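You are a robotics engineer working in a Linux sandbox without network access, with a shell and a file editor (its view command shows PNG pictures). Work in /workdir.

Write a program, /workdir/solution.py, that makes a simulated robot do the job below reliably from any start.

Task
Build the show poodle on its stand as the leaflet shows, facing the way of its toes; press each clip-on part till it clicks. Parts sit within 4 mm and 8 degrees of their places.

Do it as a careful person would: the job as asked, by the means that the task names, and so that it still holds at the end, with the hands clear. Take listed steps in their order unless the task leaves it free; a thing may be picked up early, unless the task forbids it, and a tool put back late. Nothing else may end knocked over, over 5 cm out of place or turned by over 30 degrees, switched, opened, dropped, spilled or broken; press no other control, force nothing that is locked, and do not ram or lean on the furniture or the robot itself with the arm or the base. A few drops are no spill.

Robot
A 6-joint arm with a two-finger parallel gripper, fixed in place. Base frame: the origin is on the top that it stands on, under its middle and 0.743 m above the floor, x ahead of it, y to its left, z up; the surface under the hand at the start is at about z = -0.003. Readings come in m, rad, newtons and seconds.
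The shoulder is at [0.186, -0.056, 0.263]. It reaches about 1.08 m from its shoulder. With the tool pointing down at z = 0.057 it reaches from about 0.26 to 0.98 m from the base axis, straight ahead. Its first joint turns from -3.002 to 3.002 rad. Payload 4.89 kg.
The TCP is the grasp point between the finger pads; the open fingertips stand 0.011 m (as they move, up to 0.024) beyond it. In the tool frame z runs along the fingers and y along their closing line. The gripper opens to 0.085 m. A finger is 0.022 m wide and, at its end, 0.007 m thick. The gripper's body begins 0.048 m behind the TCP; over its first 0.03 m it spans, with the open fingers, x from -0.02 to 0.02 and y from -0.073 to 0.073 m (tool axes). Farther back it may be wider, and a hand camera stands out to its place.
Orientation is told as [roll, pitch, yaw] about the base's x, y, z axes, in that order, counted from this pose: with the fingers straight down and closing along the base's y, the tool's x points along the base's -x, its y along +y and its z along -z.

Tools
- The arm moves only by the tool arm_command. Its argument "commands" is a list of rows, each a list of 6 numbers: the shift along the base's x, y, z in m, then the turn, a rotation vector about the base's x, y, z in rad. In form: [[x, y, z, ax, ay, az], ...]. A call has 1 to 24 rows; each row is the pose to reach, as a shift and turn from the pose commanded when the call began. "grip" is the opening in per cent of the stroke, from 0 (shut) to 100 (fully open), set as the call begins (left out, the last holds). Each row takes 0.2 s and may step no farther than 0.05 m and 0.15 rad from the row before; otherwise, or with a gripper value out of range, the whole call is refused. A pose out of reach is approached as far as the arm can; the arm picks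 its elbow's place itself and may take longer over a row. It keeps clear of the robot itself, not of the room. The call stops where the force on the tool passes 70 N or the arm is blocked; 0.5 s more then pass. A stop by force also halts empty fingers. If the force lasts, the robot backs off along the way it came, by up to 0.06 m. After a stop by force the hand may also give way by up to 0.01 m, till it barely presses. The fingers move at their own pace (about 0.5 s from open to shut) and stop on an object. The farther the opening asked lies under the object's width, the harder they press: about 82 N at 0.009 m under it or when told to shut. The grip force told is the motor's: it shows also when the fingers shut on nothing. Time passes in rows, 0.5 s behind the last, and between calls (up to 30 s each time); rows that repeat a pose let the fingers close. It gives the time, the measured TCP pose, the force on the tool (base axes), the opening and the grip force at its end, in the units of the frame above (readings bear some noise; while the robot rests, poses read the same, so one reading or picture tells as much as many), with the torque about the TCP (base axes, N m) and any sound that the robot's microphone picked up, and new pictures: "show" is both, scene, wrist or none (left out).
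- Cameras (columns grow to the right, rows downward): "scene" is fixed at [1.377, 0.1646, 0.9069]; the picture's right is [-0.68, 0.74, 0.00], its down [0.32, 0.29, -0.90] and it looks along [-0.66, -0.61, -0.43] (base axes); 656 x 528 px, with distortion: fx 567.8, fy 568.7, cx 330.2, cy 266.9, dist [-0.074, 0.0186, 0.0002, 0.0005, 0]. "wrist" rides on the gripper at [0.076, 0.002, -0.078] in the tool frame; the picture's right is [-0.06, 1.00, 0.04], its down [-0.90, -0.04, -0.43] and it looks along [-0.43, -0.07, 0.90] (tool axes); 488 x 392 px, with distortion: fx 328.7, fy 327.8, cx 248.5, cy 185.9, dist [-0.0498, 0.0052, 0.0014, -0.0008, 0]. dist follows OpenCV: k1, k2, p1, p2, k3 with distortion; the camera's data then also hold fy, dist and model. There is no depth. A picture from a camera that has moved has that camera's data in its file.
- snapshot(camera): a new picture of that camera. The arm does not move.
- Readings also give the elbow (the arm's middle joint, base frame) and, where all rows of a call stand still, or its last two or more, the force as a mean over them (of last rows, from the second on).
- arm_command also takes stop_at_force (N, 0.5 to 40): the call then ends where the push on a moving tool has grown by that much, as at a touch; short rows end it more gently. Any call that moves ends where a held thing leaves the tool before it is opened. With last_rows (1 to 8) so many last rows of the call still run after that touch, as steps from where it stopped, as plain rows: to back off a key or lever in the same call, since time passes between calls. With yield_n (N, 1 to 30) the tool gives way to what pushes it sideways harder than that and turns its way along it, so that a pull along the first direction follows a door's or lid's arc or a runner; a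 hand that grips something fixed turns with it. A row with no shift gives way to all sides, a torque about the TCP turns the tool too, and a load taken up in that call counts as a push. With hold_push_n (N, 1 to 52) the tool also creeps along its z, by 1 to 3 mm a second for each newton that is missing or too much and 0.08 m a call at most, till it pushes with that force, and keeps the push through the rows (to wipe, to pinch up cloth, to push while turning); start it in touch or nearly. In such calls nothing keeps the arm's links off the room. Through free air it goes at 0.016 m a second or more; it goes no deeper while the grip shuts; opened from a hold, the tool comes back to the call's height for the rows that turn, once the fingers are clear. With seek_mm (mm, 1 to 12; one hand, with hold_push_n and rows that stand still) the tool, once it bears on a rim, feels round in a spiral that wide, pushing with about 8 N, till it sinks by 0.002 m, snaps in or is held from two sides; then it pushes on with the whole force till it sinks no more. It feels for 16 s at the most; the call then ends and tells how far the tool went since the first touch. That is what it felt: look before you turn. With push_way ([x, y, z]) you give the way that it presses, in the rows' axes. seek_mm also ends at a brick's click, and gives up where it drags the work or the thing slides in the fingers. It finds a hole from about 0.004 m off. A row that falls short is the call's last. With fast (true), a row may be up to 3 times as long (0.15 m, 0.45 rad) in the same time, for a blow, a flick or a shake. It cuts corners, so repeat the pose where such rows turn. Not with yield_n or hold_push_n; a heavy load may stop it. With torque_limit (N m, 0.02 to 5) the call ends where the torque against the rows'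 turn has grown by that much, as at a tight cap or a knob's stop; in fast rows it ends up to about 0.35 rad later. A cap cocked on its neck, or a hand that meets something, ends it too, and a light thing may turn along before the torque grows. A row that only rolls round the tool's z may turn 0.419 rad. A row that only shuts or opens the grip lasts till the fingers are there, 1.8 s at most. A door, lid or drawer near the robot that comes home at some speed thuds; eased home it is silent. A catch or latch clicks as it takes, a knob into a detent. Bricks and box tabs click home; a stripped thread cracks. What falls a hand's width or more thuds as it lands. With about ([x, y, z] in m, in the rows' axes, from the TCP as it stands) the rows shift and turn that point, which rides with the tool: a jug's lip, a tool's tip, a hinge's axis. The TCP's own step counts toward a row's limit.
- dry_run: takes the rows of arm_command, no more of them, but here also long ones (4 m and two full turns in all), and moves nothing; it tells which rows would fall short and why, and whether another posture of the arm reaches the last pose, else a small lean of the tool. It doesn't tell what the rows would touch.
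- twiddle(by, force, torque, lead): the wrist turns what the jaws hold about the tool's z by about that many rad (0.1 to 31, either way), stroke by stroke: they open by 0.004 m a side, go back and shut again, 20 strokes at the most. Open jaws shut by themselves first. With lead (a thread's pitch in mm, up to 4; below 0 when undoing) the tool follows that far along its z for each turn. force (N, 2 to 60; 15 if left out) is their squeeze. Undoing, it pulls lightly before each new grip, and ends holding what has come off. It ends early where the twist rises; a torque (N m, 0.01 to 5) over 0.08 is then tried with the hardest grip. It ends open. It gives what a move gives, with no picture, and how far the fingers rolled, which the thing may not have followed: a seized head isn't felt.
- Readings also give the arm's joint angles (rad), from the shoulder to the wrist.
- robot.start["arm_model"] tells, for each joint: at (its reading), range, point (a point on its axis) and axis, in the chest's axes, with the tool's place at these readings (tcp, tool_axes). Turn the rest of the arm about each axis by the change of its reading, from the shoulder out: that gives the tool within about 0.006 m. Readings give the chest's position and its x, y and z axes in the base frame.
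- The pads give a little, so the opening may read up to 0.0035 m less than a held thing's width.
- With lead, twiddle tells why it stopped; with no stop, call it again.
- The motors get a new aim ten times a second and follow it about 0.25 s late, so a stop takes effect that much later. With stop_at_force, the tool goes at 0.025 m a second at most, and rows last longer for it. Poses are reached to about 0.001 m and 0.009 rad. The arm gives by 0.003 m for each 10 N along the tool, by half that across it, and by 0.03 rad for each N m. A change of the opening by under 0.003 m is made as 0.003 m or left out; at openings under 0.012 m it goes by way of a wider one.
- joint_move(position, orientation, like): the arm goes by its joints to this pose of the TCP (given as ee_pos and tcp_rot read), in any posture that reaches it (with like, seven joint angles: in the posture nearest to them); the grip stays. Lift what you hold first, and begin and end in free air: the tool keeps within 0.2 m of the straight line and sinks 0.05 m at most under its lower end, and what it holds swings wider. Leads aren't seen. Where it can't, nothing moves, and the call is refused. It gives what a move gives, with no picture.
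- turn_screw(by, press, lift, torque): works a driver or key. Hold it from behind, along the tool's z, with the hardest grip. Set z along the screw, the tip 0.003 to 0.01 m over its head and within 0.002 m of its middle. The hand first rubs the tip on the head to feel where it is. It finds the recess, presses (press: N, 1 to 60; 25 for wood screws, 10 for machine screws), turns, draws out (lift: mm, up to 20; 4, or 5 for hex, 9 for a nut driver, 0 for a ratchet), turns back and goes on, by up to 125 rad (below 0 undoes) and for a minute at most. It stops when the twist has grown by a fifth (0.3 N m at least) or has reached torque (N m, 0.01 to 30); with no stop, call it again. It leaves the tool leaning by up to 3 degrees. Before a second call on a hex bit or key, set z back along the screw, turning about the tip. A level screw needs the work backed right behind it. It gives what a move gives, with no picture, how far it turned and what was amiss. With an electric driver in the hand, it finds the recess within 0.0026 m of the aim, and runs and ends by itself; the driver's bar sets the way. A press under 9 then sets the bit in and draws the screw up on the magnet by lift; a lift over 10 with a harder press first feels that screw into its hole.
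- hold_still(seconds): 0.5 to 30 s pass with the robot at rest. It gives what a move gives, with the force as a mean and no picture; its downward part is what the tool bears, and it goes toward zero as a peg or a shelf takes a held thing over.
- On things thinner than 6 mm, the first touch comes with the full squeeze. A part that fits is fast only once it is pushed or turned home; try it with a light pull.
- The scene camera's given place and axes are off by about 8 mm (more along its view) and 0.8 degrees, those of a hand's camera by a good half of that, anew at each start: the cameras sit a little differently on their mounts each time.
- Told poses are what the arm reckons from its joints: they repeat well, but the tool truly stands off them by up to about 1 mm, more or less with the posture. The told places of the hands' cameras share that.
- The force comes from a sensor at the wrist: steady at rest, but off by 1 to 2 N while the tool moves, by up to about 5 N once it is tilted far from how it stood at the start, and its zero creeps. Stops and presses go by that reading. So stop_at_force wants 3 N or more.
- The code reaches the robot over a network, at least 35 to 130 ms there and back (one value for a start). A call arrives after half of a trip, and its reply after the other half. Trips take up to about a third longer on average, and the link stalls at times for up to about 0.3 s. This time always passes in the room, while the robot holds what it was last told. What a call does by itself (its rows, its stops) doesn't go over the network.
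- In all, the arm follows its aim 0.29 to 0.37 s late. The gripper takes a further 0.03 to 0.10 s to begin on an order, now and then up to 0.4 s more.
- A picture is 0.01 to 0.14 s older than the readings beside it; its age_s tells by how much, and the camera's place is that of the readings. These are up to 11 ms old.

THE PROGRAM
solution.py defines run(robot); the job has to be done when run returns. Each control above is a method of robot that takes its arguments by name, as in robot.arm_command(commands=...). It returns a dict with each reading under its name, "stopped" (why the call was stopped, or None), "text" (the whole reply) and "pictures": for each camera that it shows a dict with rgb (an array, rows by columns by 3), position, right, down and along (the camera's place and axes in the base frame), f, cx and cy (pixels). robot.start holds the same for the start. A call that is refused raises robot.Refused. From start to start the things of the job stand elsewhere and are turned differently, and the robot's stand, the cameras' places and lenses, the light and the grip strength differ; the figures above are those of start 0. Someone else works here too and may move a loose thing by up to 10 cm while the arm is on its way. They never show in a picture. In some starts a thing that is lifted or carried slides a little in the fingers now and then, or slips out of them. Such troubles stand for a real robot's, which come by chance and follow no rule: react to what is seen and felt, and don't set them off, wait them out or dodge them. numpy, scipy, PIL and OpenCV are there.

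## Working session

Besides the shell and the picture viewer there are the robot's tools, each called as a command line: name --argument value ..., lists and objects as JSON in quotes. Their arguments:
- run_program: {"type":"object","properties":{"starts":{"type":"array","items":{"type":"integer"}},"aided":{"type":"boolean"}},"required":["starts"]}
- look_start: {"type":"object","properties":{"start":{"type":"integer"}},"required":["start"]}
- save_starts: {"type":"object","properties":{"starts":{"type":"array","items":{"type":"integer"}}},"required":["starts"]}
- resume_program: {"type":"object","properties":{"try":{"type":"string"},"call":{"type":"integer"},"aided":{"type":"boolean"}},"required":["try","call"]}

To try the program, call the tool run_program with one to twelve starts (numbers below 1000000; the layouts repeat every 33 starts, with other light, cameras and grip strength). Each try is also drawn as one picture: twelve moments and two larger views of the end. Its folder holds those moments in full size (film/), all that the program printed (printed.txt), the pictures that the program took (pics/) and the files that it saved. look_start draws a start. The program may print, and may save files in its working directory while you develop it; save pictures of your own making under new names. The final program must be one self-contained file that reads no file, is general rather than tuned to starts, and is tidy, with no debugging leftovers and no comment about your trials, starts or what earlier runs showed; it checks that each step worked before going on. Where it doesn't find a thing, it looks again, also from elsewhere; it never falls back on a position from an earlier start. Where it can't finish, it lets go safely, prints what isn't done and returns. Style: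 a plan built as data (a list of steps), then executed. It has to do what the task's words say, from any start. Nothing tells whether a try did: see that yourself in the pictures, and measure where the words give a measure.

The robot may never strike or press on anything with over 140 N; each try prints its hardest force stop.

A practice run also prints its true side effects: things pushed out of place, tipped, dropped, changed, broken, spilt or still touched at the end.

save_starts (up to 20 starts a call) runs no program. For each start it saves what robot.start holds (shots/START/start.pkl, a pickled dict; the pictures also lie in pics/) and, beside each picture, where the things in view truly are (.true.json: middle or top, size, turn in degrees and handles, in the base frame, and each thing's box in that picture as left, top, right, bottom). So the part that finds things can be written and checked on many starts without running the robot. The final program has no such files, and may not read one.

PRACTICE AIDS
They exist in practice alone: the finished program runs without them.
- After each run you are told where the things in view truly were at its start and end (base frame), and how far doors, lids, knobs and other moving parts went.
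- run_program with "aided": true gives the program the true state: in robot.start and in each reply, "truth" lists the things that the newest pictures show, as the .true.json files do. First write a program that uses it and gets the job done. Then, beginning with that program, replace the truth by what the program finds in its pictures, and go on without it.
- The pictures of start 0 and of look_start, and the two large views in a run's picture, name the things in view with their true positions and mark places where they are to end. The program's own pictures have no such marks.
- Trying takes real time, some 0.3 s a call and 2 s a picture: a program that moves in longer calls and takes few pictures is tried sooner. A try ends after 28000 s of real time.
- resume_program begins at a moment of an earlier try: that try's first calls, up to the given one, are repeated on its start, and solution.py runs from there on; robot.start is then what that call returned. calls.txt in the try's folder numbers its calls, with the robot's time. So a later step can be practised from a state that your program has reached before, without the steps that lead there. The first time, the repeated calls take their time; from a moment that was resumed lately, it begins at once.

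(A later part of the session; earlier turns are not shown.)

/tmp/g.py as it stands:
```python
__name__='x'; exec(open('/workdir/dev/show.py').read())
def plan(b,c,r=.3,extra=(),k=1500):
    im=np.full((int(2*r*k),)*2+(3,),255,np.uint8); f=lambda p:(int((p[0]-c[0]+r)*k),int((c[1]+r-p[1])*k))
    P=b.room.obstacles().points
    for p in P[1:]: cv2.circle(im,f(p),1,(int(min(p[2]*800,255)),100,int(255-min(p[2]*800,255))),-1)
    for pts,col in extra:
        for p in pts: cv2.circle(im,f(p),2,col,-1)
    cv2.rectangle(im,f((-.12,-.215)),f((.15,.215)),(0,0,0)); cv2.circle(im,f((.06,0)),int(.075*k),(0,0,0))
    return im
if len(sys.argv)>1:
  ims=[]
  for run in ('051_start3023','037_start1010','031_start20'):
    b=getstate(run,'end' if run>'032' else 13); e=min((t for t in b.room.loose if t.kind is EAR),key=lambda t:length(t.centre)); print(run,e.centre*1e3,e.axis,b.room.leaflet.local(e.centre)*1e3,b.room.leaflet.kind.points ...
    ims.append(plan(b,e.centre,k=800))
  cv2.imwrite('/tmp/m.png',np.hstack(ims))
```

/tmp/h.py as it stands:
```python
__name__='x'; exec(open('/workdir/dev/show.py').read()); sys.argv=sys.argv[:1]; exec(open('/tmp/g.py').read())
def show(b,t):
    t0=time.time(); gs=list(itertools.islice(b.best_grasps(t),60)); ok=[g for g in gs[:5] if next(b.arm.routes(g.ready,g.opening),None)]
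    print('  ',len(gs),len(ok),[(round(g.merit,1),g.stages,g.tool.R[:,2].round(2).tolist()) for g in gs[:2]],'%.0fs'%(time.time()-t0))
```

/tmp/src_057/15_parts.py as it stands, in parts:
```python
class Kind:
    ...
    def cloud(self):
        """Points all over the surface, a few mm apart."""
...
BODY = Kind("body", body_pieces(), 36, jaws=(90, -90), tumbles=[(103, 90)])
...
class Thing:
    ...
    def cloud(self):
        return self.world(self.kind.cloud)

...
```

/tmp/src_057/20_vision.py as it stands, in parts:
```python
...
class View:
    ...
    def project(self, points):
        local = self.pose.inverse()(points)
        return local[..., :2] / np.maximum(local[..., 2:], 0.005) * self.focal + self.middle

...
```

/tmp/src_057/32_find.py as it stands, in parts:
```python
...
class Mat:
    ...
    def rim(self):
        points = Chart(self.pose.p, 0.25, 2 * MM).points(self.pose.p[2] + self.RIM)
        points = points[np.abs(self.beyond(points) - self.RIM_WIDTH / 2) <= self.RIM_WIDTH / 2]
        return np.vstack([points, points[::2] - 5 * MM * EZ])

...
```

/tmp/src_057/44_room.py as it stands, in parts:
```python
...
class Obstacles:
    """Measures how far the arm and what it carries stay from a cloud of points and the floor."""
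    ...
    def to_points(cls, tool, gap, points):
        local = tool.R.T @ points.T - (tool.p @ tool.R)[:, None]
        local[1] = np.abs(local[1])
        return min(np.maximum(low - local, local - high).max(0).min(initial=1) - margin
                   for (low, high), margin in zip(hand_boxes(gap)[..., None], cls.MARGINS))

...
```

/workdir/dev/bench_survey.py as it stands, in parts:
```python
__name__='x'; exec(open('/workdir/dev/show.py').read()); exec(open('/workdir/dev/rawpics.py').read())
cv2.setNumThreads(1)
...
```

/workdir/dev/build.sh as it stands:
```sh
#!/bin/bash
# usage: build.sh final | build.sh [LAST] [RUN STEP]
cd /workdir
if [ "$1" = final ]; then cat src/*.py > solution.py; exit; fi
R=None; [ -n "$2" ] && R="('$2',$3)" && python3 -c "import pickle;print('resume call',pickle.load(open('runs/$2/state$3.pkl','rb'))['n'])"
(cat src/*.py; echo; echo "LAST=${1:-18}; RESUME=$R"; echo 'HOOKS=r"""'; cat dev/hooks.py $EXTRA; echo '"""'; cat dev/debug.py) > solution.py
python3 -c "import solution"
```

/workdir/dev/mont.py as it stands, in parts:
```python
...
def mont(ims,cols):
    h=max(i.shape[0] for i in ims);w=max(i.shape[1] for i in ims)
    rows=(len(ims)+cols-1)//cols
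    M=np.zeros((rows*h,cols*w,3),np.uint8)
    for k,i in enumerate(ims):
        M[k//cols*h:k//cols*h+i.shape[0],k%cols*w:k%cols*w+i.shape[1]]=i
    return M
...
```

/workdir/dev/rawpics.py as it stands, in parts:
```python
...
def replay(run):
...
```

View /tmp/m.png

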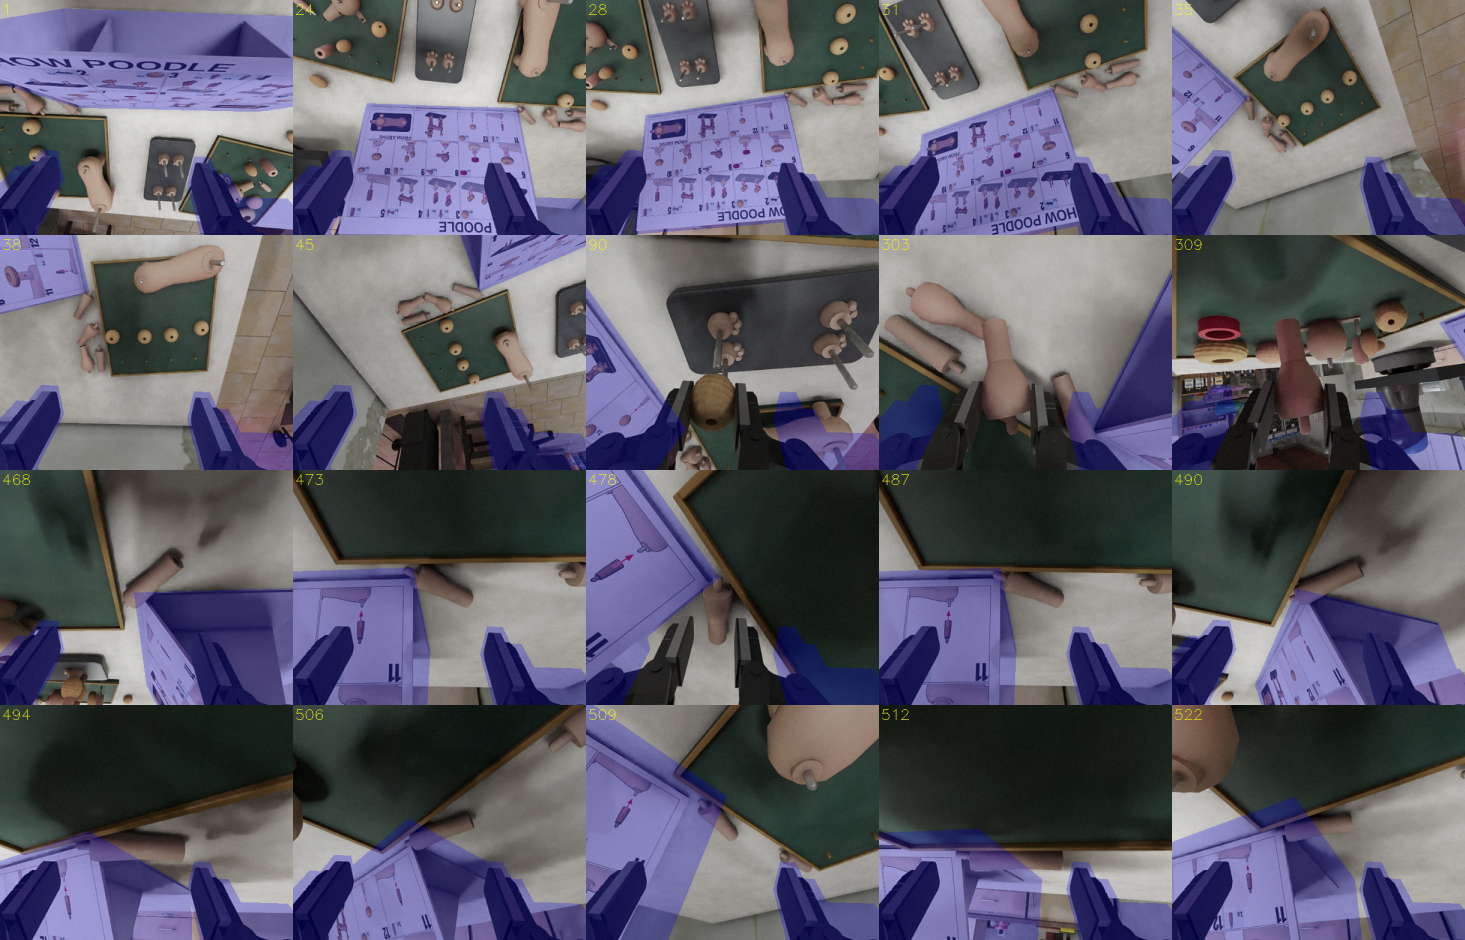

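```bash
cd /workdir && sed -n '462,600p' runs/058_start3050/calls.txt | awk '{printf "%s:%s:%s ", $1,$2,substr($4,1,4)}'; echo; cat > /tmp/a.py <<'E'
exec(open('/tmp/h.py').read()); exec(open('/workdir/dev/rawpics.py').read())
b,V,get=replay('058_start3050'); room=b.room
body=[t for t in room.loose if t.kind is BODY][0]
ims=[]
for n in [468,473,478,487,490,494,506,509,512,522,526,529,532,537,543,553,558,563,574,579]:
    v=get(n); im=(255*(v.rgb.clip(0,255)/255)**.7).astype(np.uint8)[...,::-1].copy()
    for p in v.project(room.mats[1].rim[::7]): 
        if np.all(np.abs(p)<2000): cv2.circle(im,tuple(int(x) for x in p),1,(0,0,255),-1)
    for p in v.project(body.cloud[::15]): 
        if np.all(np.abs(p)<2000): cv2.circle(im,tuple(int(x) for x in p),1,(255,255,0),-1)
    print(n,(v.tool.p*1000).round(),v.tool.R[:,2].round(2),'hand-body',round(Obstacles.to_points(v.tool,.085,body.cloud)*1000))
    cv2.putText(im,str(n),(3,24),0,.8,(0,255,255)); ims.append(cv2.resize(im,None,fx=.6,fy=.6,interpolation=cv2.INTER_AREA))
sys.path.insert(0,'/workdir/dev'); from mont import mont
cv2.imwrite('/tmp/m.png',mont(ims,5))
E
python3 /tmp/a.py
```

```text
462:889.0:snap 463:892.4:dry_ 464:896.7:arm_ 465:896.8:snap 466:898.7:arm_ 467:899.8:arm_ 468:901.0:arm_ 469:902.1:arm_ 470:903.6:arm_ 471:905.9:arm_ 472:907.2:arm_ 473:907.6:dry_ 474:909.9:arm_ 475:910.0:snap 476:910.2:dry_ 477:912.5:arm_ 478:912.6:snap 479:913.1:dry_ 480:914.8:arm_ 481:914.9:snap 482:944.9:dry_ 483:946.7:arm_ 484:946.7:snap 485:947.0:dry_ 486:951.9:arm_ 487:956.9:arm_ 488:958.8:arm_ 489:958.9:snap 490:988.9:dry_ 491:993.9:arm_ 492:998.8:arm_ 493:1000.5:arm_ 494:1000.6:snap 495:1003.0:arm_ 496:1004.3:arm_ 497:1005.7:arm_ 498:1006.8:arm_ 499:1007.9:arm_ 500:1009.3:arm_ 501:1010.8:arm_ 502:1011.1:dry_ 503:1014.1:arm_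 504:1014.1:snap 505:1014.5:dry_ 506:1019.4:arm_ 507:1024.3:arm_ 508:1027.0:arm_ 509:1027.1:snap 510:1057.2:dry_ 511:1062.1:arm_ 512:1063.7:arm_ 513:1063.7:snap 514:1065.9:arm_ 515:1067.0:arm_ 516:1068.1:arm_ 517:1069.2:arm_ 518:1071.2:arm_ 519:1073.6:arm_ 520:1074.9:arm_ 521:1075.3:dry_ 522:1080.2:arm_ 523:1083.3:arm_ 524:1083.4:snap 525:1083.9:dry_ 526:1088.9:arm_ 527:1093.8:arm_ 528:1095.8:arm_ 529:1095.8:snap 530:1096.4:dry_ 531:1099.9:arm_ 532:1100.0:snap 533:1100.5:dry_ 534:1102.7:arm_ 535:1102.8:snap 536:1103.0:dry_ 537:1107.9:arm_ 538:1110.2:arm_ 539:1110.3:snap 540:1110.5:dry_ 541:1114.8:arm_ 542:1114.9:snap 543:1116.7:dry_ 544:1119.2:arm_ 545:1119.3:snap 546:1119.5:dry_ 547:1124.5:arm_ 548:1125.6:arm_ 549:1125.7:snap 550:1129.9:dry_ 551:1131.7:arm_ 552:1134.4:arm_ 553:1134.5:snap 554:1136.8:arm_ 555:1138.3:arm_ 556:1139.8:arm_ 557:1141.2:arm_ 558:1141.2:snap 559:1143.8:dry_ 560:1148.7:arm_ 561:1150.2:arm_ 562:1150.3:snap 563:1152.5:arm_ 564:1154.8:arm_ 565:1156.3:arm_ 566:1158.2:arm_ 567:1158.6:dry_ 568:1161.0:arm_ 569:1162.7:arm_ 570:1162.7:snap 571:1163.0:dry_ 572:1167.9:arm_ 573:1169.6:arm_ 574:1169.7:snap 575:1172.4:dry_ 576:1174.1:arm_ 577:1178.8:arm_ 578:1178.9:snap 579:1181.3:arm_ 580:1182.4:arm_ 581:1183.5:arm_ 582:1184.7:arm_ 583:1186.2:arm_ 584:1187.7:arm_ 585:1189.0:arm_ 586:1189.1:snap 587:1193.2:dry_ 588:1198.1:arm_ 589:1203.0:arm_ 590:1205.3:arm_ 591:1205.4:snap 592:1207.6:arm_ 593:1209.9:arm_ 594:1211.5:arm_ 595:1213.4:arm_ 596:1213.8:dry_ 597:1218.5:arm_ 598:1220.3:arm_ 599:1220.3:snap 600:1220.6:dry_ 
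468 [ 282. -791.   81.] [ 0.    0.37 -0.93] hand-body 54
473 [ 295. -751.   81.] [-0.37  0.   -0.93] hand-body 31
478 [ 294. -761.   50.] [-0.43  0.08 -0.9 ] hand-body 10
487 [ 296. -750.   81.] [-0.37  0.01 -0.93] hand-body 31
490 [ 290. -784.   81.] [-0.13  0.34 -0.93] hand-body 52
494 [ 274. -776.   36.] [-0.39  0.33 -0.86] hand-body 36
506 [ 293. -778.   81.] [-0.26  0.26 -0.93] hand-body 38
509 [ 302. -711.  113.] [-0.26 -0.26 -0.93] hand-body 59
512 [ 275. -760.   28.] [-0.57  0.23 -0.79] hand-body 25
522 [ 284. -750.   81.] [-0.34  0.15 -0.93] hand-body 45
526 [ 277. -772.   80.] [-0.13  0.35 -0.93] hand-body 54
529 [ 283. -762.   81.] [-0.26  0.26 -0.93] hand-body 36
532 [ 296. -779.  109.] [-0.26  0.26 -0.93] hand-body 51
537 [ 167. -834.  156.] [ 0.27  0.26 -0.93] hand-body 177
543 [ 267. -748.   31.] [-0.49  0.15 -0.86] hand-body 6
553 [ 277. -753.   81.] [-0.26  0.27 -0.93] hand-body 37
558 [ 172. -834.  160.] [ 0.26  0.26 -0.93] hand-body 176
563 [ 257. -752.   32.] [-0.55  0.29 -0.78] hand-body 42
574 [ 269. -754.   81.] [-0.26  0.26 -0.93] hand-body 43
579 [ 165. -834.  161.] [ 0.27  0.26 -0.93] hand-body 179
```

View /tmp/m.png

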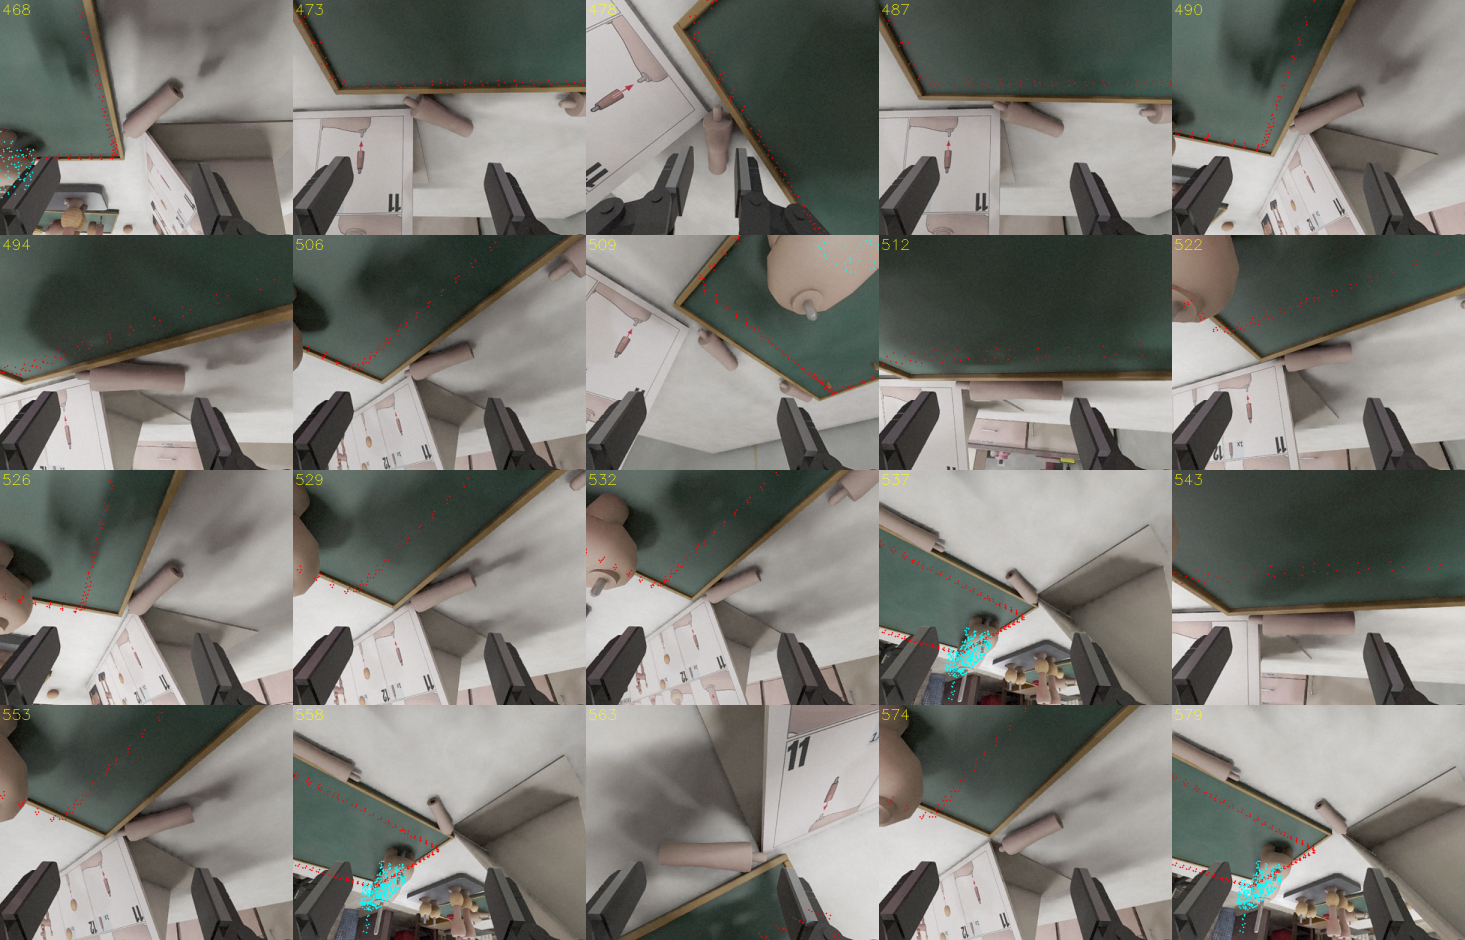

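```bash
cd /workdir && cat src/42_hand.py src/46_arm.py
```

```text
STROKE = 0.085


def tip_reach(gap):
    """How far the fingertips stand beyond the TCP at this opening."""
    return np.sqrt(0.0567 ** 2 - (gap / 2 - 0.0055) ** 2) - 0.032


def hand_boxes(gap):
    """The hand as boxes (low and high corner, tool frame), to be mirrored in y; the pad comes first."""
    y, tip = gap / 2 / MM, tip_reach(gap) / MM
    return MM * np.array([
        [(-11, y, tip - 14), (11, y + 8, tip)],
        [(-11, y, tip - 38), (11, y + 14, tip - 14)],
        [(-19, y - 2, tip - 55), (19, y + 29, tip - 36)],
        [(-20, 0.6 * y, -48), (20, 70, tip - 55)],
        [(-20, -70, -95), (20, 70, -48)],
        [(-31, -39, -270), (31, 39, -82)],
        [(-52, -23, -270), (40, 23, -82)],
        [(30, -28, -135), (100, 28, -76)]])


def to_link(points, link):
    first, last, radius = link
    way = unit(last - first)
    along = np.clip((points - first) @ way, 0, length(last - first))
    return length(points - first - along[:, None] * way).min(initial=1) - radius


def to_forearm(tool, links):
    """The spare room between the wide open hand and the arm's own forearm."""
    return to_link(tool(list(itertools.product((-0.02, 0.02), (-0.073, 0.073), (-0.095, -0.055, -0.015)))), links[1])


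def pinched(points, tip):
    """Where the pads, which reach to `tip`, meet these points (tool frame) along the closing line."""
    between = points[(np.abs(points[:, 0]) < 0.011) & (np.abs(points[:, 2] - tip + 0.018) < 0.019), 1]
    return between.min(initial=0), between.max(initial=0)


def fingers(tool, gap):
    """The fingers as a thing that blocks the hand camera's sight."""
    boxes = hand_boxes(gap)[:3] / MM + [[-1], [1]]
    return Thing(Kind("fingers", [block(*(box * [1, side, 1]).T, "steel") for box in boxes for side in (1, -1)]), tool)


class Dropped(Trouble):
    """The held part has left the fingers."""

    def __init__(self, thing):
        super().__init__(f"the {thing.kind.name} slipped out of the fingers")
        self.thing = thing


class Arm:
    """Moves the robot clear of what the room holds. `load` is the held thing, in the tool frame."""

    GIVE = np.array([0.15, 0.15, 0.38]) * MM  # for each newton
    BERTH = 0.02  # kept from everything on the way
    SIDESTEPS = [np.zeros(3)] + [0.025 * heading(angle) for angle in np.arange(8) * np.pi / 4]

    def __init__(self, robot, room):
        self.robot, self.room = robot, room
        self.reading = robot.start
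        self.linkage, self.camera = Linkage(robot.start), Camera()
        self.load, self.clicks, self.stride = None, 0, 0.048
        self.mount = self.pose.inverse() @ self.picture().told

    @property
    def pose(self):
        return Pose(self.reading["ee_pos"], Rotation.from_euler("xyz", self.reading["tcp_rot"]).as_matrix() @ TOOL_DOWN)

    @property
    def gap(self):
        return min(self.reading["finger_gap"], STROKE)

    @property
    def force(self):
        return np.array(self.reading["contact_force"])

    @property
    def joints(self):
        solved = self.linkage.joints(self.pose, 0)
        return np.delete(self.reading["joint angles"], 2) if solved is None else solved

    @property
    def held(self):
        thing = self.load.at(self.pose @ self.load.pose)
        if thing.kind.soft:
            thing.squash(self.pose.R[:, 1], self.gap + 0.5 * MM)
        return thing

    def picture(self):
        view = View(self.robot.snapshot(camera="wrist")["pictures"]["wrist"], self.camera)
        view.add_screen(fingers(self.pose, self.gap))
        if self.room.leaflet:
            view.add_screen(self.room.leaflet)
        return view

    def command(self, rows, **options):
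        try:
            self.reading = self.robot.arm_command(commands=rows, **options)
        except self.robot.Refused as refusal:
            raise Trouble(f"a move was refused ({refusal})") from refusal
        self.clicks += any(sound in str(self.reading.get("heard")) for sound in ("snap", "click"))
        if self.load and (self.reading["grasp_force"] < 3 or self.gap < 1.5 * MM):
            thing, self.load = self.load.at(self.held.pose), None
            raise Dropped(thing)
        return not self.reading["stopped"]

    def rest(self, rows=2, **options):
        return self.command([[0.0] * 6] * rows, **options)

    def grip(self, gap):
        self.rest(3, grip=float(np.clip(100 * gap / STROKE, 0, 100)))

    def follow(self, poses, step=0.048, **options):
        """Goes straight from pose to pose; tells whether it got there without a stop."""
        start = self.pose
        path = rows_through(start, poses, step) + poses[-1:]
        for first in range(0, len(path), 21):
            part = path[first:first + 21]
            if not self.command(as_commands(start, part), **options) or length(part[-1].p - self.pose.p) > 0.02:
                return False
            start = part[-1]
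        return True

    def feel_to(self, goal, step, force):
        """Goes gently to the goal, on past mere brushes; False if something stands in the way."""
        idle = self.force
        for _ in range(3):
            if self.follow([goal], step, stop_at_force=force) or length(goal.p - self.pose.p) < 1.5 * MM:
                return True
            if length(self.force - idle) > force:
                break
        return False

    def settle(self, goal, tolerance):
        """Takes out what is left between the tool and its goal; False if it bears on something."""
        idle = self.force
        for _ in range(3):
            if length(goal.p - self.pose.p) < tolerance and length(rotvec_of(goal.R @ self.pose.R.T)) < 0.005:
                break
            self.follow([goal], 0.01)
            if length(self.force - idle) > 3.5:
                return False
        return True

    def shift(self, shift):
        self.follow([self.pose.shifted(shift)], 0.01)

    def push(self, idle, force, lowest):
        """Pushes straight down, bit by bit, up to this force over the `idle` reading or till it clicks."""
        clicks = self.clicks
        for _ in range(25):
            felt = self.force - idle
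            if self.clicks > clicks or felt[2] > force or self.pose.p[2] < lowest:
                break
            self.shift(self.GIVE * np.r_[felt[:2], -np.clip(force - felt[2], 3, 7)])

    def ease(self, idle):
        """Gives way till hardly any force is left on the tool."""
        for _ in range(4):
            if length(self.force - idle) < 2.5:
                break
            self.shift(self.GIVE * (self.force - idle))

    def allows(self, poses):
        """Whether the robot can go through these poses without meeting itself."""
        chosen = [poses[k] for k in np.unique(np.linspace(0, len(poses) - 1, 24).round().astype(int))]
        try:
            return "would fall short" not in self.robot.dry_run(commands=as_commands(self.pose, chosen))
        except self.robot.Refused:
            return False

    def clearance(self, tool, gap, obstacles):
        """The least spare room round hand and arm at this pose; the pads may come near the floor."""
        joints = self.linkage.joints(tool, 0)
        if joints is None:
            return -1.0
        pads, rest = obstacles.above(tool, gap, obstacles.floor)
        links = self.linkage.chain(joints)[1]
        round_links = obstacles.to_links(links)  # a lack of it counts double, as the links feel nothing
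        return min(8 * pads, rest, obstacles.to_hand(tool, gap), round_links, 2 * round_links, 4 * to_forearm(tool, links))

    def raised(self, pose, height):
        """Joint angles for the pose lifted to this height, drawn to mid-reach as far as need be."""
        lifted = pose.shifted(EZ * max(height - pose.p[2], 0))
        outward = (lifted.p - self.linkage.TOOL * pose.R[:, 2] - self.linkage.base) * [1, 1, 0]
        for share in np.linspace(0, 1, 11):
            joints = self.linkage.joints(lifted.shifted(share * (0.5 * unit(outward) - outward)), 0.025)
            if joints is not None:
                return joints
        return None

    def ascent(self, pose, heights, free, berths):
        """A free way up from the pose through as many of the heights as can be; it steps aside where it must."""
        path = [pose]
        for height in heights:
            steps = [self.raised(path[-1].shifted(aside), height) for aside in self.SIDESTEPS]
            options = [(joints, berth) for berth in berths for joints in steps if joints is not None]
            options.sort(key=lambda option: max(-self.linkage.to_mast(option[0]), 0))
            options = ((self.linkage.chain(joints)[0], berth) for joints, berth in options)
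            higher = next((option for option, berth in options if free([path[-1], option], berth)), None)
            if higher is None:
                break
            path.append(higher)
        return path[1:]

    def routes(self, goal, gap):
        """Ways to the goal that keep clear of the things on the bench, the lowest first."""
        start, obstacles = self.pose, self.room.obstacles()

        def spare(pose):
            room = self.clearance(pose, gap, obstacles)
            return min(room, obstacles.to_load(self.load.at(pose @ self.load.pose))) if self.load else room

        ends = [(pose, max(spare(pose), -0.01)) for pose in (start, goal)]

        def free(poses, berth=self.BERTH):
            return all(spare(pose) > min([berth] + [room - 0.002 + 0.12 * length(pose.p - end.p) for end, room in ends])
                       for pose in rows_through(poses[0], poses[1:], 0.025))

        low, high = sorted((start.p[2], goal.p[2]))
        heights = high + 0.035 * np.arange(np.ceil((low - high) / 0.035), max((0.52 - high) / 0.035, 1))
        up = self.ascent(start, heights, free, (self.BERTH, 0.01, 0.003, 0.001, -0.002))  # there has to be a way out
        down = self.ascent(goal, heights, free, (self.BERTH, 0.01, 0.003))
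        levels = [level for level in range(min(len(up), len(down))) if heights[level] >= high]
        for level, detour in [(level, False) for level in levels] + [(level, True) for level in levels[-3:]]:
            stops = [self.linkage.joints(pose, 0) for pose in (up[level], down[level])]
            if detour:
                stops[1:1] = [np.r_[stop[0], 0.1, 1.45, 1.55, np.pi / 2, stop[5]] for stop in stops]
            across = [up[level]] + [pose for pair in itertools.pairwise(stops) for pose in self.linkage.sweep(*pair)]
            path = up[:level] + across + down[:level][::-1] + [goal]
            path = [pose for before, pose in zip([start] + path, path) if not pose.matches(before)] or [goal]
            if free(across):
                yield path

    def travel(self, goal, gap=None):
        """Goes to the goal through free air, to end with the fingers `gap` apart; False if there is no way."""
        gap = self.gap if gap is None else gap
        routes = self.routes(goal, min(gap, self.gap)) if self.effort(goal) < np.inf else ()
        path = next(filter(self.allows, itertools.islice(routes, 0, 12, 3)), None)
        if path is None:
            return False
        if gap < self.gap - MM:
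            self.grip(gap)
        if not self.follow(path, self.stride):
            self.stride = 0.015
            raise Trouble(f"the arm was stopped on its way ({self.reading['stopped']})")
        if gap > self.gap + MM and not self.load:
            self.grip(gap)
        return True

    def rise(self, height, step=0.048):
        """Goes up to this height, as straight as the reach allows."""
        joints = self.raised(self.pose, height)
        self.follow([self.pose.shifted(0.02 * EZ)] if joints is None else self.linkage.sweep(self.joints, joints), step)

    def effort(self, goal):
        """The largest turn of a joint on the way to the goal; far more by the mast, and infinite out of reach."""
        joints = self.linkage.joints(goal)
        return np.inf if joints is None else np.abs(joints - self.joints).max() + 200 * max(0.1 - self.linkage.to_mast(joints), 0)

    def eye_pose(self, target, distance, azimuth, slant):
        """The tool pose that aims the camera at the target, towards `azimuth` and `slant` off plumb."""
        along = np.sin(slant) * heading(azimuth) - np.cos(slant) * EZ
        right = heading(azimuth + np.pi / 2)
        return Pose(target - distance * along, np.c_[right, np.cross(along, right), along]) @ self.mount.inverse()

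    def look(self, target, distance, count, slants=(0.35, 0.6, 0.85), known=(), subject=None):
        """Pictures of the target from directions well apart from each other and from `known` views."""
        obstacles, blockers = self.room.obstacles(), self.room.obstacles(subject).tree
        options = []
        for azimuth, slant, extra in itertools.product(np.arange(16) * np.pi / 8, slants, (0, 0.05, 0.12, 0.2)):
            past_load = 0.42 * distance * heading(azimuth + np.pi / 2) if self.load else 0
            tool = self.eye_pose(target + past_load, distance + extra, azimuth, slant)
            if self.clearance(tool, STROKE, obstacles) > 0.018:
                way = unit(tool(self.mount.p) - target)
                sight = blockers.query(target + np.arange(0.035, distance + extra, 0.01)[:, None] * way)[0].min()
                options.append((tool, way, -4 * extra - 50 * max(0.018 - sight, 0)))
        views = []
        while options and len(views) < count:
            ways = [view.pose.p - target for view in (*known, *views)]
            options.sort(key=lambda option: option[2] - 0.08 * self.effort(option[0])
                         + min([1.2] + [angle_between(option[1], way) for way in ways]))
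            if self.travel(options.pop()[0], None if self.load else STROKE):
                views.append(self.picture())
                if self.load:
                    views[-1].add_screen(self.held)
        return views or [self.picture()]
```

```bash
cd /workdir && dev/build.sh && cat dev/hooks.py dev/debug.py dev/digest.sh
```

```text
def _survey(self, c, r, w):
    a = self.arm; st = self.room.built[0]
    L('SURVEY scale %.4f bench %.1f' % (self.room.scale, self.room.bench * 1e3), 'corr', a.camera.correction.p * 1e3, np.degrees(rotvec_of(a.camera.correction.R)).round(2).tolist(), len(self.room.loose), 'parts', len(self.room.pegs), 'pegs')
    for t in self.room.things: L('   s', t.kind.name, t.centre * 1e3, 'tilt %.0f' % tilt(t), terr(t)); note('survey', t)
wrap(Lookout, 'survey', None, _survey)
def _measure(self, c, r, t):
    L(' measure', t.kind.name, t.centre * 1e3, 'moved', (t.centre - c) * 1e3, 'tilt %.0f' % tilt(t), terr(t), 'like %.2f views %d' % (likeness(t, r, self.room.things), len(r)) if r else 'GONE'); note('measure', t)
wrap(Lookout, 'measure', lambda self, t: t.centre, _measure)
def _load(self, c, r, v, *a, **k):
    t = self.arm.load
    L(' load d', (t.centre - c.centre) * 1e3, 'base d', (t.pose.p - c.pose.p) * 1e3, 'rot', np.degrees(rotvec_of(t.pose.R @ c.pose.R.T)), 'slant %.1f' % np.degrees(angle_between(t.axis, -EZ)), 'agree %.2f' % agreement(self.arm.held, [v]), terr(self.arm.held)); note('load', self.arm.held)
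wrap(Lookout, 'measure_load', lambda self, v, *a, **k: self.arm.load.at(self.arm.load.pose), _load)
def _model(self, c, r, v, o=()):
    t = self.room.built[0]
    L(' model d', (t.pose.p - c.p) * 1e3, 'yaw %.2f' % np.degrees(rotvec_of(t.pose.R @ c.R.T))[2], 'agree %.2f' % agreement(Group(self.room.built), v, o), r, terr(t), *(("headyaw %.1f" % np.degrees(bearing(self.room.head[0].pose.R[:, 0])), [u["yaw"] for u in self.arm.robot.truth if "head" in u["name"]]) if self.room.head else ())); note('model', t)
wrap(Lookout, 'measure_model', lambda self, *a: self.room.built[0].pose, _model)
def _seated(self, c, r, t, step):
    P = [self.room.seat(step)]
    L(' seated', t.kind.name, 'd', (t.pose.p - P[0].p) * 1e3, 'rot', np.degrees(rotvec_of(t.pose.R @ P[0].R.T)), terr(t), '' if r else 'NOT SEEN'); note('seated', t)
wrap(Lookout, 'measure_seated', None, _seated)
wrap(Builder, 'close_on', lambda self, t, g, goal: L(' grasp w%.1f o%.1f m%.1f tilt%.0f slant%.0f' % (g.width * 1e3, g.opening * 1e3, g.merit, np.degrees(angle_between(g.tool.R[:, 2], -EZ)), np.degrees(angle_between(g.tool.R[:, 2], -t.axis))), g.stages), lambda self, c, r, *a: L('  gap %.1f/%.0f' % (self.arm.gap * 1e3, self.arm.reading['grasp_force']), r))
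_g = grasps
def grasps(t, arm, *a):
    t0 = time.process_time(); r = _g(t, arm, *a)
    if len(r) < 10: L(' GRASPS', len(r))
    return r
for _n in ('set_down', 'fit', 'let_go', 'recover', 'thread', 'press_on', 'straighten_head', 'shove'): wrap(Builder, _n, lambda self, *a, _n=_n, **k: L(' ' + _n))
wrap(Lookout, 'measure_leaflet', lambda self: self.room.leaflet, lambda self, c, r: L(' SEARCH leaflet', c.local(self.room.leaflet.pose.p) * 1e3, np.degrees(rotvec_of(self.room.leaflet.pose.R @ c.pose.R.T)), self.room.leaflet.kind.points.max(0) * 1e3))
wrap(Lookout, 'search', lambda self, *a: L(' SEARCH', a[0].name, a[1][0] * 1e3, len(a[1])))
wrap(Builder, 'overshadowed', None, lambda self, c, r, s: L(' OVERSHADOWED', r.kind.name) if r else None)
wrap(Builder, 'tool_for', None, lambda self, c, r, s: L(' home', r.p * 1e3))
_ti = Trouble.__init__
def _tr(self, *a): Exception.__init__(self, *a); L(' TROUBLE', *a)
Trouble.__init__ = _tr
wrap(Builder, 'in_the_way', None, lambda self, c, r, t: L(' OVERSH in the way:', r.kind.name) if r else None)


# ======== development wrapper (not part of the final program) ========
import pickle, time, sys, traceback, os
np.set_printoptions(precision=1, suppress=True, linewidth=200)
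cv2.setNumThreads(1)
class Spy:
    def __init__(s, robot, start=None, n=0):
        s.r, s.start, s.Refused, s.n, s.truth, s.pics, s.t = robot, start or robot.start, robot.Refused, n, robot.start.get('truth') or [], [], 0
        s.f = open('trace.txt', 'w')
    def log(s, *a): print(*a, file=s.f, flush=True)
    def __getattr__(s, name):
        def call(**k):
            if s.n > 2100: raise KeyboardInterrupt('too many calls')
            r = getattr(s.r, name)(**k); s.n += 1
            if r.get('truth'): s.truth = r['truth']
            if name == 'snapshot':
                a = getattr(B[0], 'arm', None) if B else None
                s.pics.append(dict(n=s.n, cam=k['camera'], pic=r['pictures'][k['camera']], truth=r.get('truth'), reading={x: y for x, y in (a.reading if a else s.start).items() if x != 'pictures'}, who=[f.name for f in traceback.extract_stack()[-7:-1]]))
                s.log(f'  #{s.n} pic', s.pics[-1]['who'][-2])
            elif name == 'dry_run':
                if 'would fall short' in r: s.log(f'  #{s.n} dry', r['text'][:130])
            else:
                s.t = r['t']
                extra = {x: y for x, y in r.items() if x not in ('text', 't', 'ee_pos', 'tcp_rot', 'contact_force', 'torque', 'finger_gap', 'grasp_force', 'joint angles', 'elbow', 'chest position', 'chest axes', 'truth', 'pictures') and not x.startswith(('stops so far', 'joints allow', 'stopped in', 'mean force')) and y is not None}
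                if 'changed by as much' in str(extra.get('stopped')): extra['stopped'] = extra['stopped'][11:17] + 'force'
                s.log(f'  #{s.n} t{r["t"]:.0f}', len(k.get('commands', [])), np.array(k['commands'][-1][:3]) * 1e3 if 'commands' in k else name, {x: round(y, 1) if isinstance(y, float) else y for x, y in k.items() if x != 'commands'} or '', '->', np.array(r['ee_pos']) * 1e3, 'F', r['contact_force'], 'gap %.1f/%.0f' % (r['finger_gap'] * 1e3, r['grasp_force']), extra or '')
            return r
        return call
B = []; FITS = []
def dump(t): return (t.kind.name, t.pose.p, t.pose.R, t.scale)
def terr(t):
    c = [u for u in B[0].arm.robot.truth if t.kind.name.replace('pompom', 'pompon').replace('tail', 'poodle tail') in u['name']]
    if not c: return ''
    u = min(c, key=lambda u: length(t.centre - u['centre']))
    return f'err {(t.centre - u["centre"]) * 1e3} truetilt {u["tilt"]}'
def tilt(t): return np.degrees(angle_between(t.axis, EZ))
def note(tag, t):
    a = B[0].arm; FITS.append((a.robot.n, tag, dump(t), [dump(o) for o in a.room.things if o is not t], a.camera.correction.p, a.camera.correction.R))
def wrap(cls, name, before=None, after=None):
    if not hasattr(cls, name): return
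    f = getattr(cls, name)
    def g(self, *a, **k):
        c = before(self, *a, **k) if before else None
        r = f(self, *a, **k)
        if after: after(self, c, r, *a, **k)
        return r
    setattr(cls, name, g)
def L(*a): B[0].arm.robot.log(*a)
exec(HOOKS)
def save_state(b, k):
    r = b.room
    pickle.dump(dict(n=b.arm.robot.n, start={x: y for x, y in b.arm.robot.start.items()}, bench=r.bench, scale=r.scale, pegs=r.pegs, mats=[(m.pose.p, m.pose.R, m.half) for m in r.mats], leaf=(r.leaflet.kind.points, r.leaflet.pose.p, r.leaflet.pose.R),
                     built=[dump(t) for t in r.built], loose=[dump(t) for t in r.loose], cam=(b.arm.camera.correction.p, b.arm.camera.correction.R, b.arm.camera.white), mount=(b.arm.mount.p, b.arm.mount.R), reading={x: y for x, y in b.arm.reading.items() if x != 'pictures'}), open(f'state{k}.pkl', 'wb'))
KINDS = {k.name: k for k in list(globals().values()) if isinstance(k, Kind)}
def undump(d): return Thing(KINDS[d[0]], Pose(d[1], turn(rotvec_of(d[2]))), d[3])
def load_state(b, s):
    r = b.room; r.bench, r.scale, r.pegs = s['bench'], s['scale'], s['pegs'] if RESUME[0] > '013' else s['pegs'][:80:8] - [.002, 0, .006]
    for p, R, h in s['mats']:
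        m = Mat.__new__(Mat); m.pose, m.half = Pose(p, R), h; r.mats.append(m)
    r.leaflet = Thing(Kind('leaflet', [Piece(s['leaf'][0] / MM, 'steel')]), Pose(*s['leaf'][1:]))
    r.built, r.loose = [undump(d) for d in s['built']], [undump(d) for d in s['loose']]
    b.arm.camera.correction, b.arm.camera.white = Pose(*s['cam'][:2]), s['cam'][2]
real_run = run
def run(robot):
    s = pickle.load(open(f'/workdir/runs/{RESUME[0]}/state{RESUME[1]}.pkl', 'rb')) if RESUME else None
    spy = Spy(robot, {**s['start'], **{x: y for x, y in s['reading'].items()}} if s else None, s['n'] if s else 0)
    wrap(Builder, '__init__', lambda self, r: B.append(self))
    first = RESUME[1] if RESUME else 0
    all_steps = list(PLAN)
    _sv = Lookout.survey
    Lookout.survey = (lambda self, w: load_state(B[0], s)) if s else (lambda self, w: _sv(self, [x.kind for x in all_steps]))
    def pre(self, step):
        k = all_steps.index(step); save_state(self, k); L(f'STEP {k} {step.kind.name} call {spy.n} t {spy.t:.0f} cpu {time.process_time():.0f}')
    wrap(Builder, 'carry_out', pre)
    _co = Builder.carry_out
    Builder.carry_out = lambda self, step: _co(self, step) if first <= PLAN.index(step) < LAST else None
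    if s: Builder.make_room = lambda self, steps: None
    if LAST < 18: Builder.inspect = lambda self: ['cut short']
    wrap(Builder, 'inspect', lambda self: (save_state(self, 18), L(f'STEP 18 inspect call {spy.n}')), lambda self, c, r: [L('   f', t.kind.name, self.room.built[0].local(t.pose.p) * 1e3, 'tilt %.1f' % tilt(t), terr(t)) for t in self.room.built])
    def bark(*a): raise KeyboardInterrupt('cpu watchdog')
    try:
        import signal; signal.signal(signal.SIGVTALRM, bark); signal.setitimer(signal.ITIMER_VIRTUAL, 1100)
    except Exception as e: L('no watchdog', e)
    try:
        real_run(spy)
    except BaseException:
        L(traceback.format_exc()); print(traceback.format_exc()[-500:])
    finally:
        try: save_state(B[0], 'end')
        except Exception: L(traceback.format_exc())
        L(f'END call {spy.n} t {spy.t:.0f} cpu {time.process_time():.0f}')
        pickle.dump((spy.pics, FITS), open('log.pkl', 'wb'))
#!/bin/bash
# usage: digest.sh RUNPREFIX
for d in $(ls -d /workdir/runs/$1_start* | sort -V); do
python3 - $d <<'P'
import sys,re
T=open(sys.argv[1]+'/trace.txt').read().split('\n'); k='s'; ev=[]; F=0
for l in T:
    if l.startswith('STEP'): k=l.split()[1]
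    m=re.search(r' F \[(.*?)\]',l)
    if m: F=max(F,sum(float(x)**2 for x in m[1].split(','))**.5)
    if 'leant' in l: ev.append(f'{k}:LEANT '+l.split()[0]+l[l.index("{'the") if "{'the" in l else -60:][:60])
    for w in ('TROUBLE','SEARCH','OVERSH',' shove',' press_on',' straighten','GONE','NOT SEEN','Traceback'):
        if w in l: ev.append(f'{k}:'+l.strip().replace('TROUBLE ','')[:48])
print(sys.argv[1].split('/')[-1],'Fmax %.0f'%F,T[-2][4:],'|','; '.join(ev)[:900])
P
done
```

run_program --starts '[3050,3054]' --aided true

```text
start 3050: the program ran to its end; ended at 3136 s after 1635 calls; force stops 0; side effects: poodle topknot on the floor; picture: runs/060_start3050/film.png
truly, at the start (base frame, m): poodle stand middle [0.462, -0.512, 0.035], turned -2.0 degrees; ankle cuff middle [0.545, -0.834, 0.016], turned -33.0 degrees; ankle cuff middle [0.472, -0.848, 0.016], turned -179.0 degrees; ankle cuff middle [0.406, -0.849, 0.016], turned -180.0 degrees; ankle cuff middle [0.326, -0.845, 0.016], turned -42.0 degrees; poodle body middle [0.481, -0.7, 0.064], turned 12.0 degrees; poodle neck middle [0.411, -0.256, 0.023], turned 4.0 degrees; mane ring middle [0.619, -0.248, 0.013], turned -59.0 degrees; model collar middle [0.618, -0.315, 0.007], turned -167.0 degrees; foreleg middle [0.267, -0.764, 0.003], turned -32.0 degrees; foreleg middle [0.282, -0.912, 0.003], turned -16.0 degrees; hind leg middle [0.245, -0.91, 0.007], turned 163.0 degrees; hind leg middle [0.266, -0.838, 0.007], turned 138.0 degrees; poodle head middle [0.499, -0.305, 0.028], turned 124.0 degrees; poodle ear middle [0.328, -0.21, 0.005], turned 54.0 degrees; poodle ear middle [0.424, -0.297, 0.021], turned -157.0 degrees
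truly, at the end (base frame, m): poodle stand middle [0.462, -0.512, 0.035], turned -2.0 degrees; ankle cuff middle [0.519, -0.533, 0.041], turned 138.0 degrees; ankle cuff middle [0.521, -0.495, 0.041], turned 124.0 degrees; ankle cuff middle [0.404, -0.49, 0.041], turned -97.0 degrees; ankle cuff middle [0.403, -0.529, 0.041], turned -127.0 degrees; poodle body middle [0.463, -0.512, 0.183], turned -2.0 degrees; poodle neck middle [0.524, -0.513, 0.204], turned 51.0 degrees; mane ring middle [0.524, -0.512, 0.194], turned -96.0 degrees; model collar middle [0.524, -0.513, 0.211], turned -155.0 degrees; foreleg middle [0.521, -0.495, 0.095], turned 161.0 degrees; foreleg middle [0.519, -0.533, 0.095], turned -117.0 degrees; hind leg middle [0.405, -0.491, 0.095], turned -157.0 degrees; hind leg middle [0.403, -0.529, 0.095], turned -162.0 degrees; poodle head middle [0.54, -0.514, 0.254], turned 0.0 degrees; poodle ear middle [0.523, -0.552, 0.25], turned -165.0 degrees; poodle ear middle [0.523, -0.476, 0.251], turned -129.0 degrees
Not done: no topknot was found; still to be fitted: topknot, tail, pompom

start 3054: the program ran to its end; ended at 1956 s after 1087 calls; force stops 0; side effects: none; picture: runs/060_start3054/film.png
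truly, at the start (base frame, m): poodle stand middle [0.545, -0.323, 0.032], turned -68.0 degrees; ankle cuff middle [0.704, -0.617, 0.014], turned 105.0 degrees; ankle cuff middle [0.681, -0.575, 0.014], turned 93.0 degrees; ankle cuff middle [0.675, -0.525, 0.014], turned -125.0 degrees; ankle cuff middle [0.634, -0.45, 0.014], turned 5.0 degrees; poodle body middle [0.784, -0.472, 0.054], turned -160.0 degrees; poodle neck middle [0.48, -0.118, 0.021], turned -169.0 degrees; mane ring middle [0.666, 0.087, 0.006], turned 125.0 degrees; model collar middle [0.508, 0.047, 0.005], turned -152.0 degrees; foreleg middle [0.618, -0.559, 0.01], turned -164.0 degrees; foreleg middle [0.643, -0.642, 0.01], turned -8.0 degrees; hind leg middle [0.553, -0.6, 0.011], turned -146.0 degrees; hind leg middle [0.601, -0.509, 0.014], turned 60.0 degrees; poodle head middle [0.516, -0.051, 0.025], turned 140.0 degrees; poodle ear middle [0.666, -0.076, 0.012], turned 122.0 degrees; poodle ear middle [0.439, -0.012, 0.012], turned 168.0 degrees
truly, at the end (base frame, m): poodle stand middle [0.546, -0.323, 0.032], turned -68.0 degrees; ankle cuff middle [0.55, -0.381, 0.038], turned 121.0 degrees; ankle cuff middle [0.583, -0.367, 0.038], turned 160.0 degrees; ankle cuff middle [0.508, -0.279, 0.038], turned 17.0 degrees; ankle cuff middle [0.541, -0.266, 0.038], turned -46.0 degrees; poodle body middle [0.546, -0.324, 0.172], turned -68.0 degrees; mane ring middle [0.568, -0.377, 0.183], turned 55.0 degrees; model collar middle [0.567, -0.377, 0.199], turned 141.0 degrees; foreleg middle [0.583, -0.368, 0.089], turned -150.0 degrees; foreleg middle [0.55, -0.381, 0.089], turned 107.0 degrees; hind leg middle [0.508, -0.279, 0.089], turned 100.0 degrees; hind leg middle [0.542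, -0.265, 0.089], turned -43.0 degrees; poodle head middle [0.574, -0.392, 0.24], turned -68.0 degrees; poodle ear middle [0.534, -0.391, 0.236], turned 1.0 degrees; poodle ear middle [0.601, -0.363, 0.237], turned 91.0 degrees; topknot middle [0.567, -0.377, 0.268], turned 42.0 degrees
The poodle is built, and every clip-on part has clicked.
```

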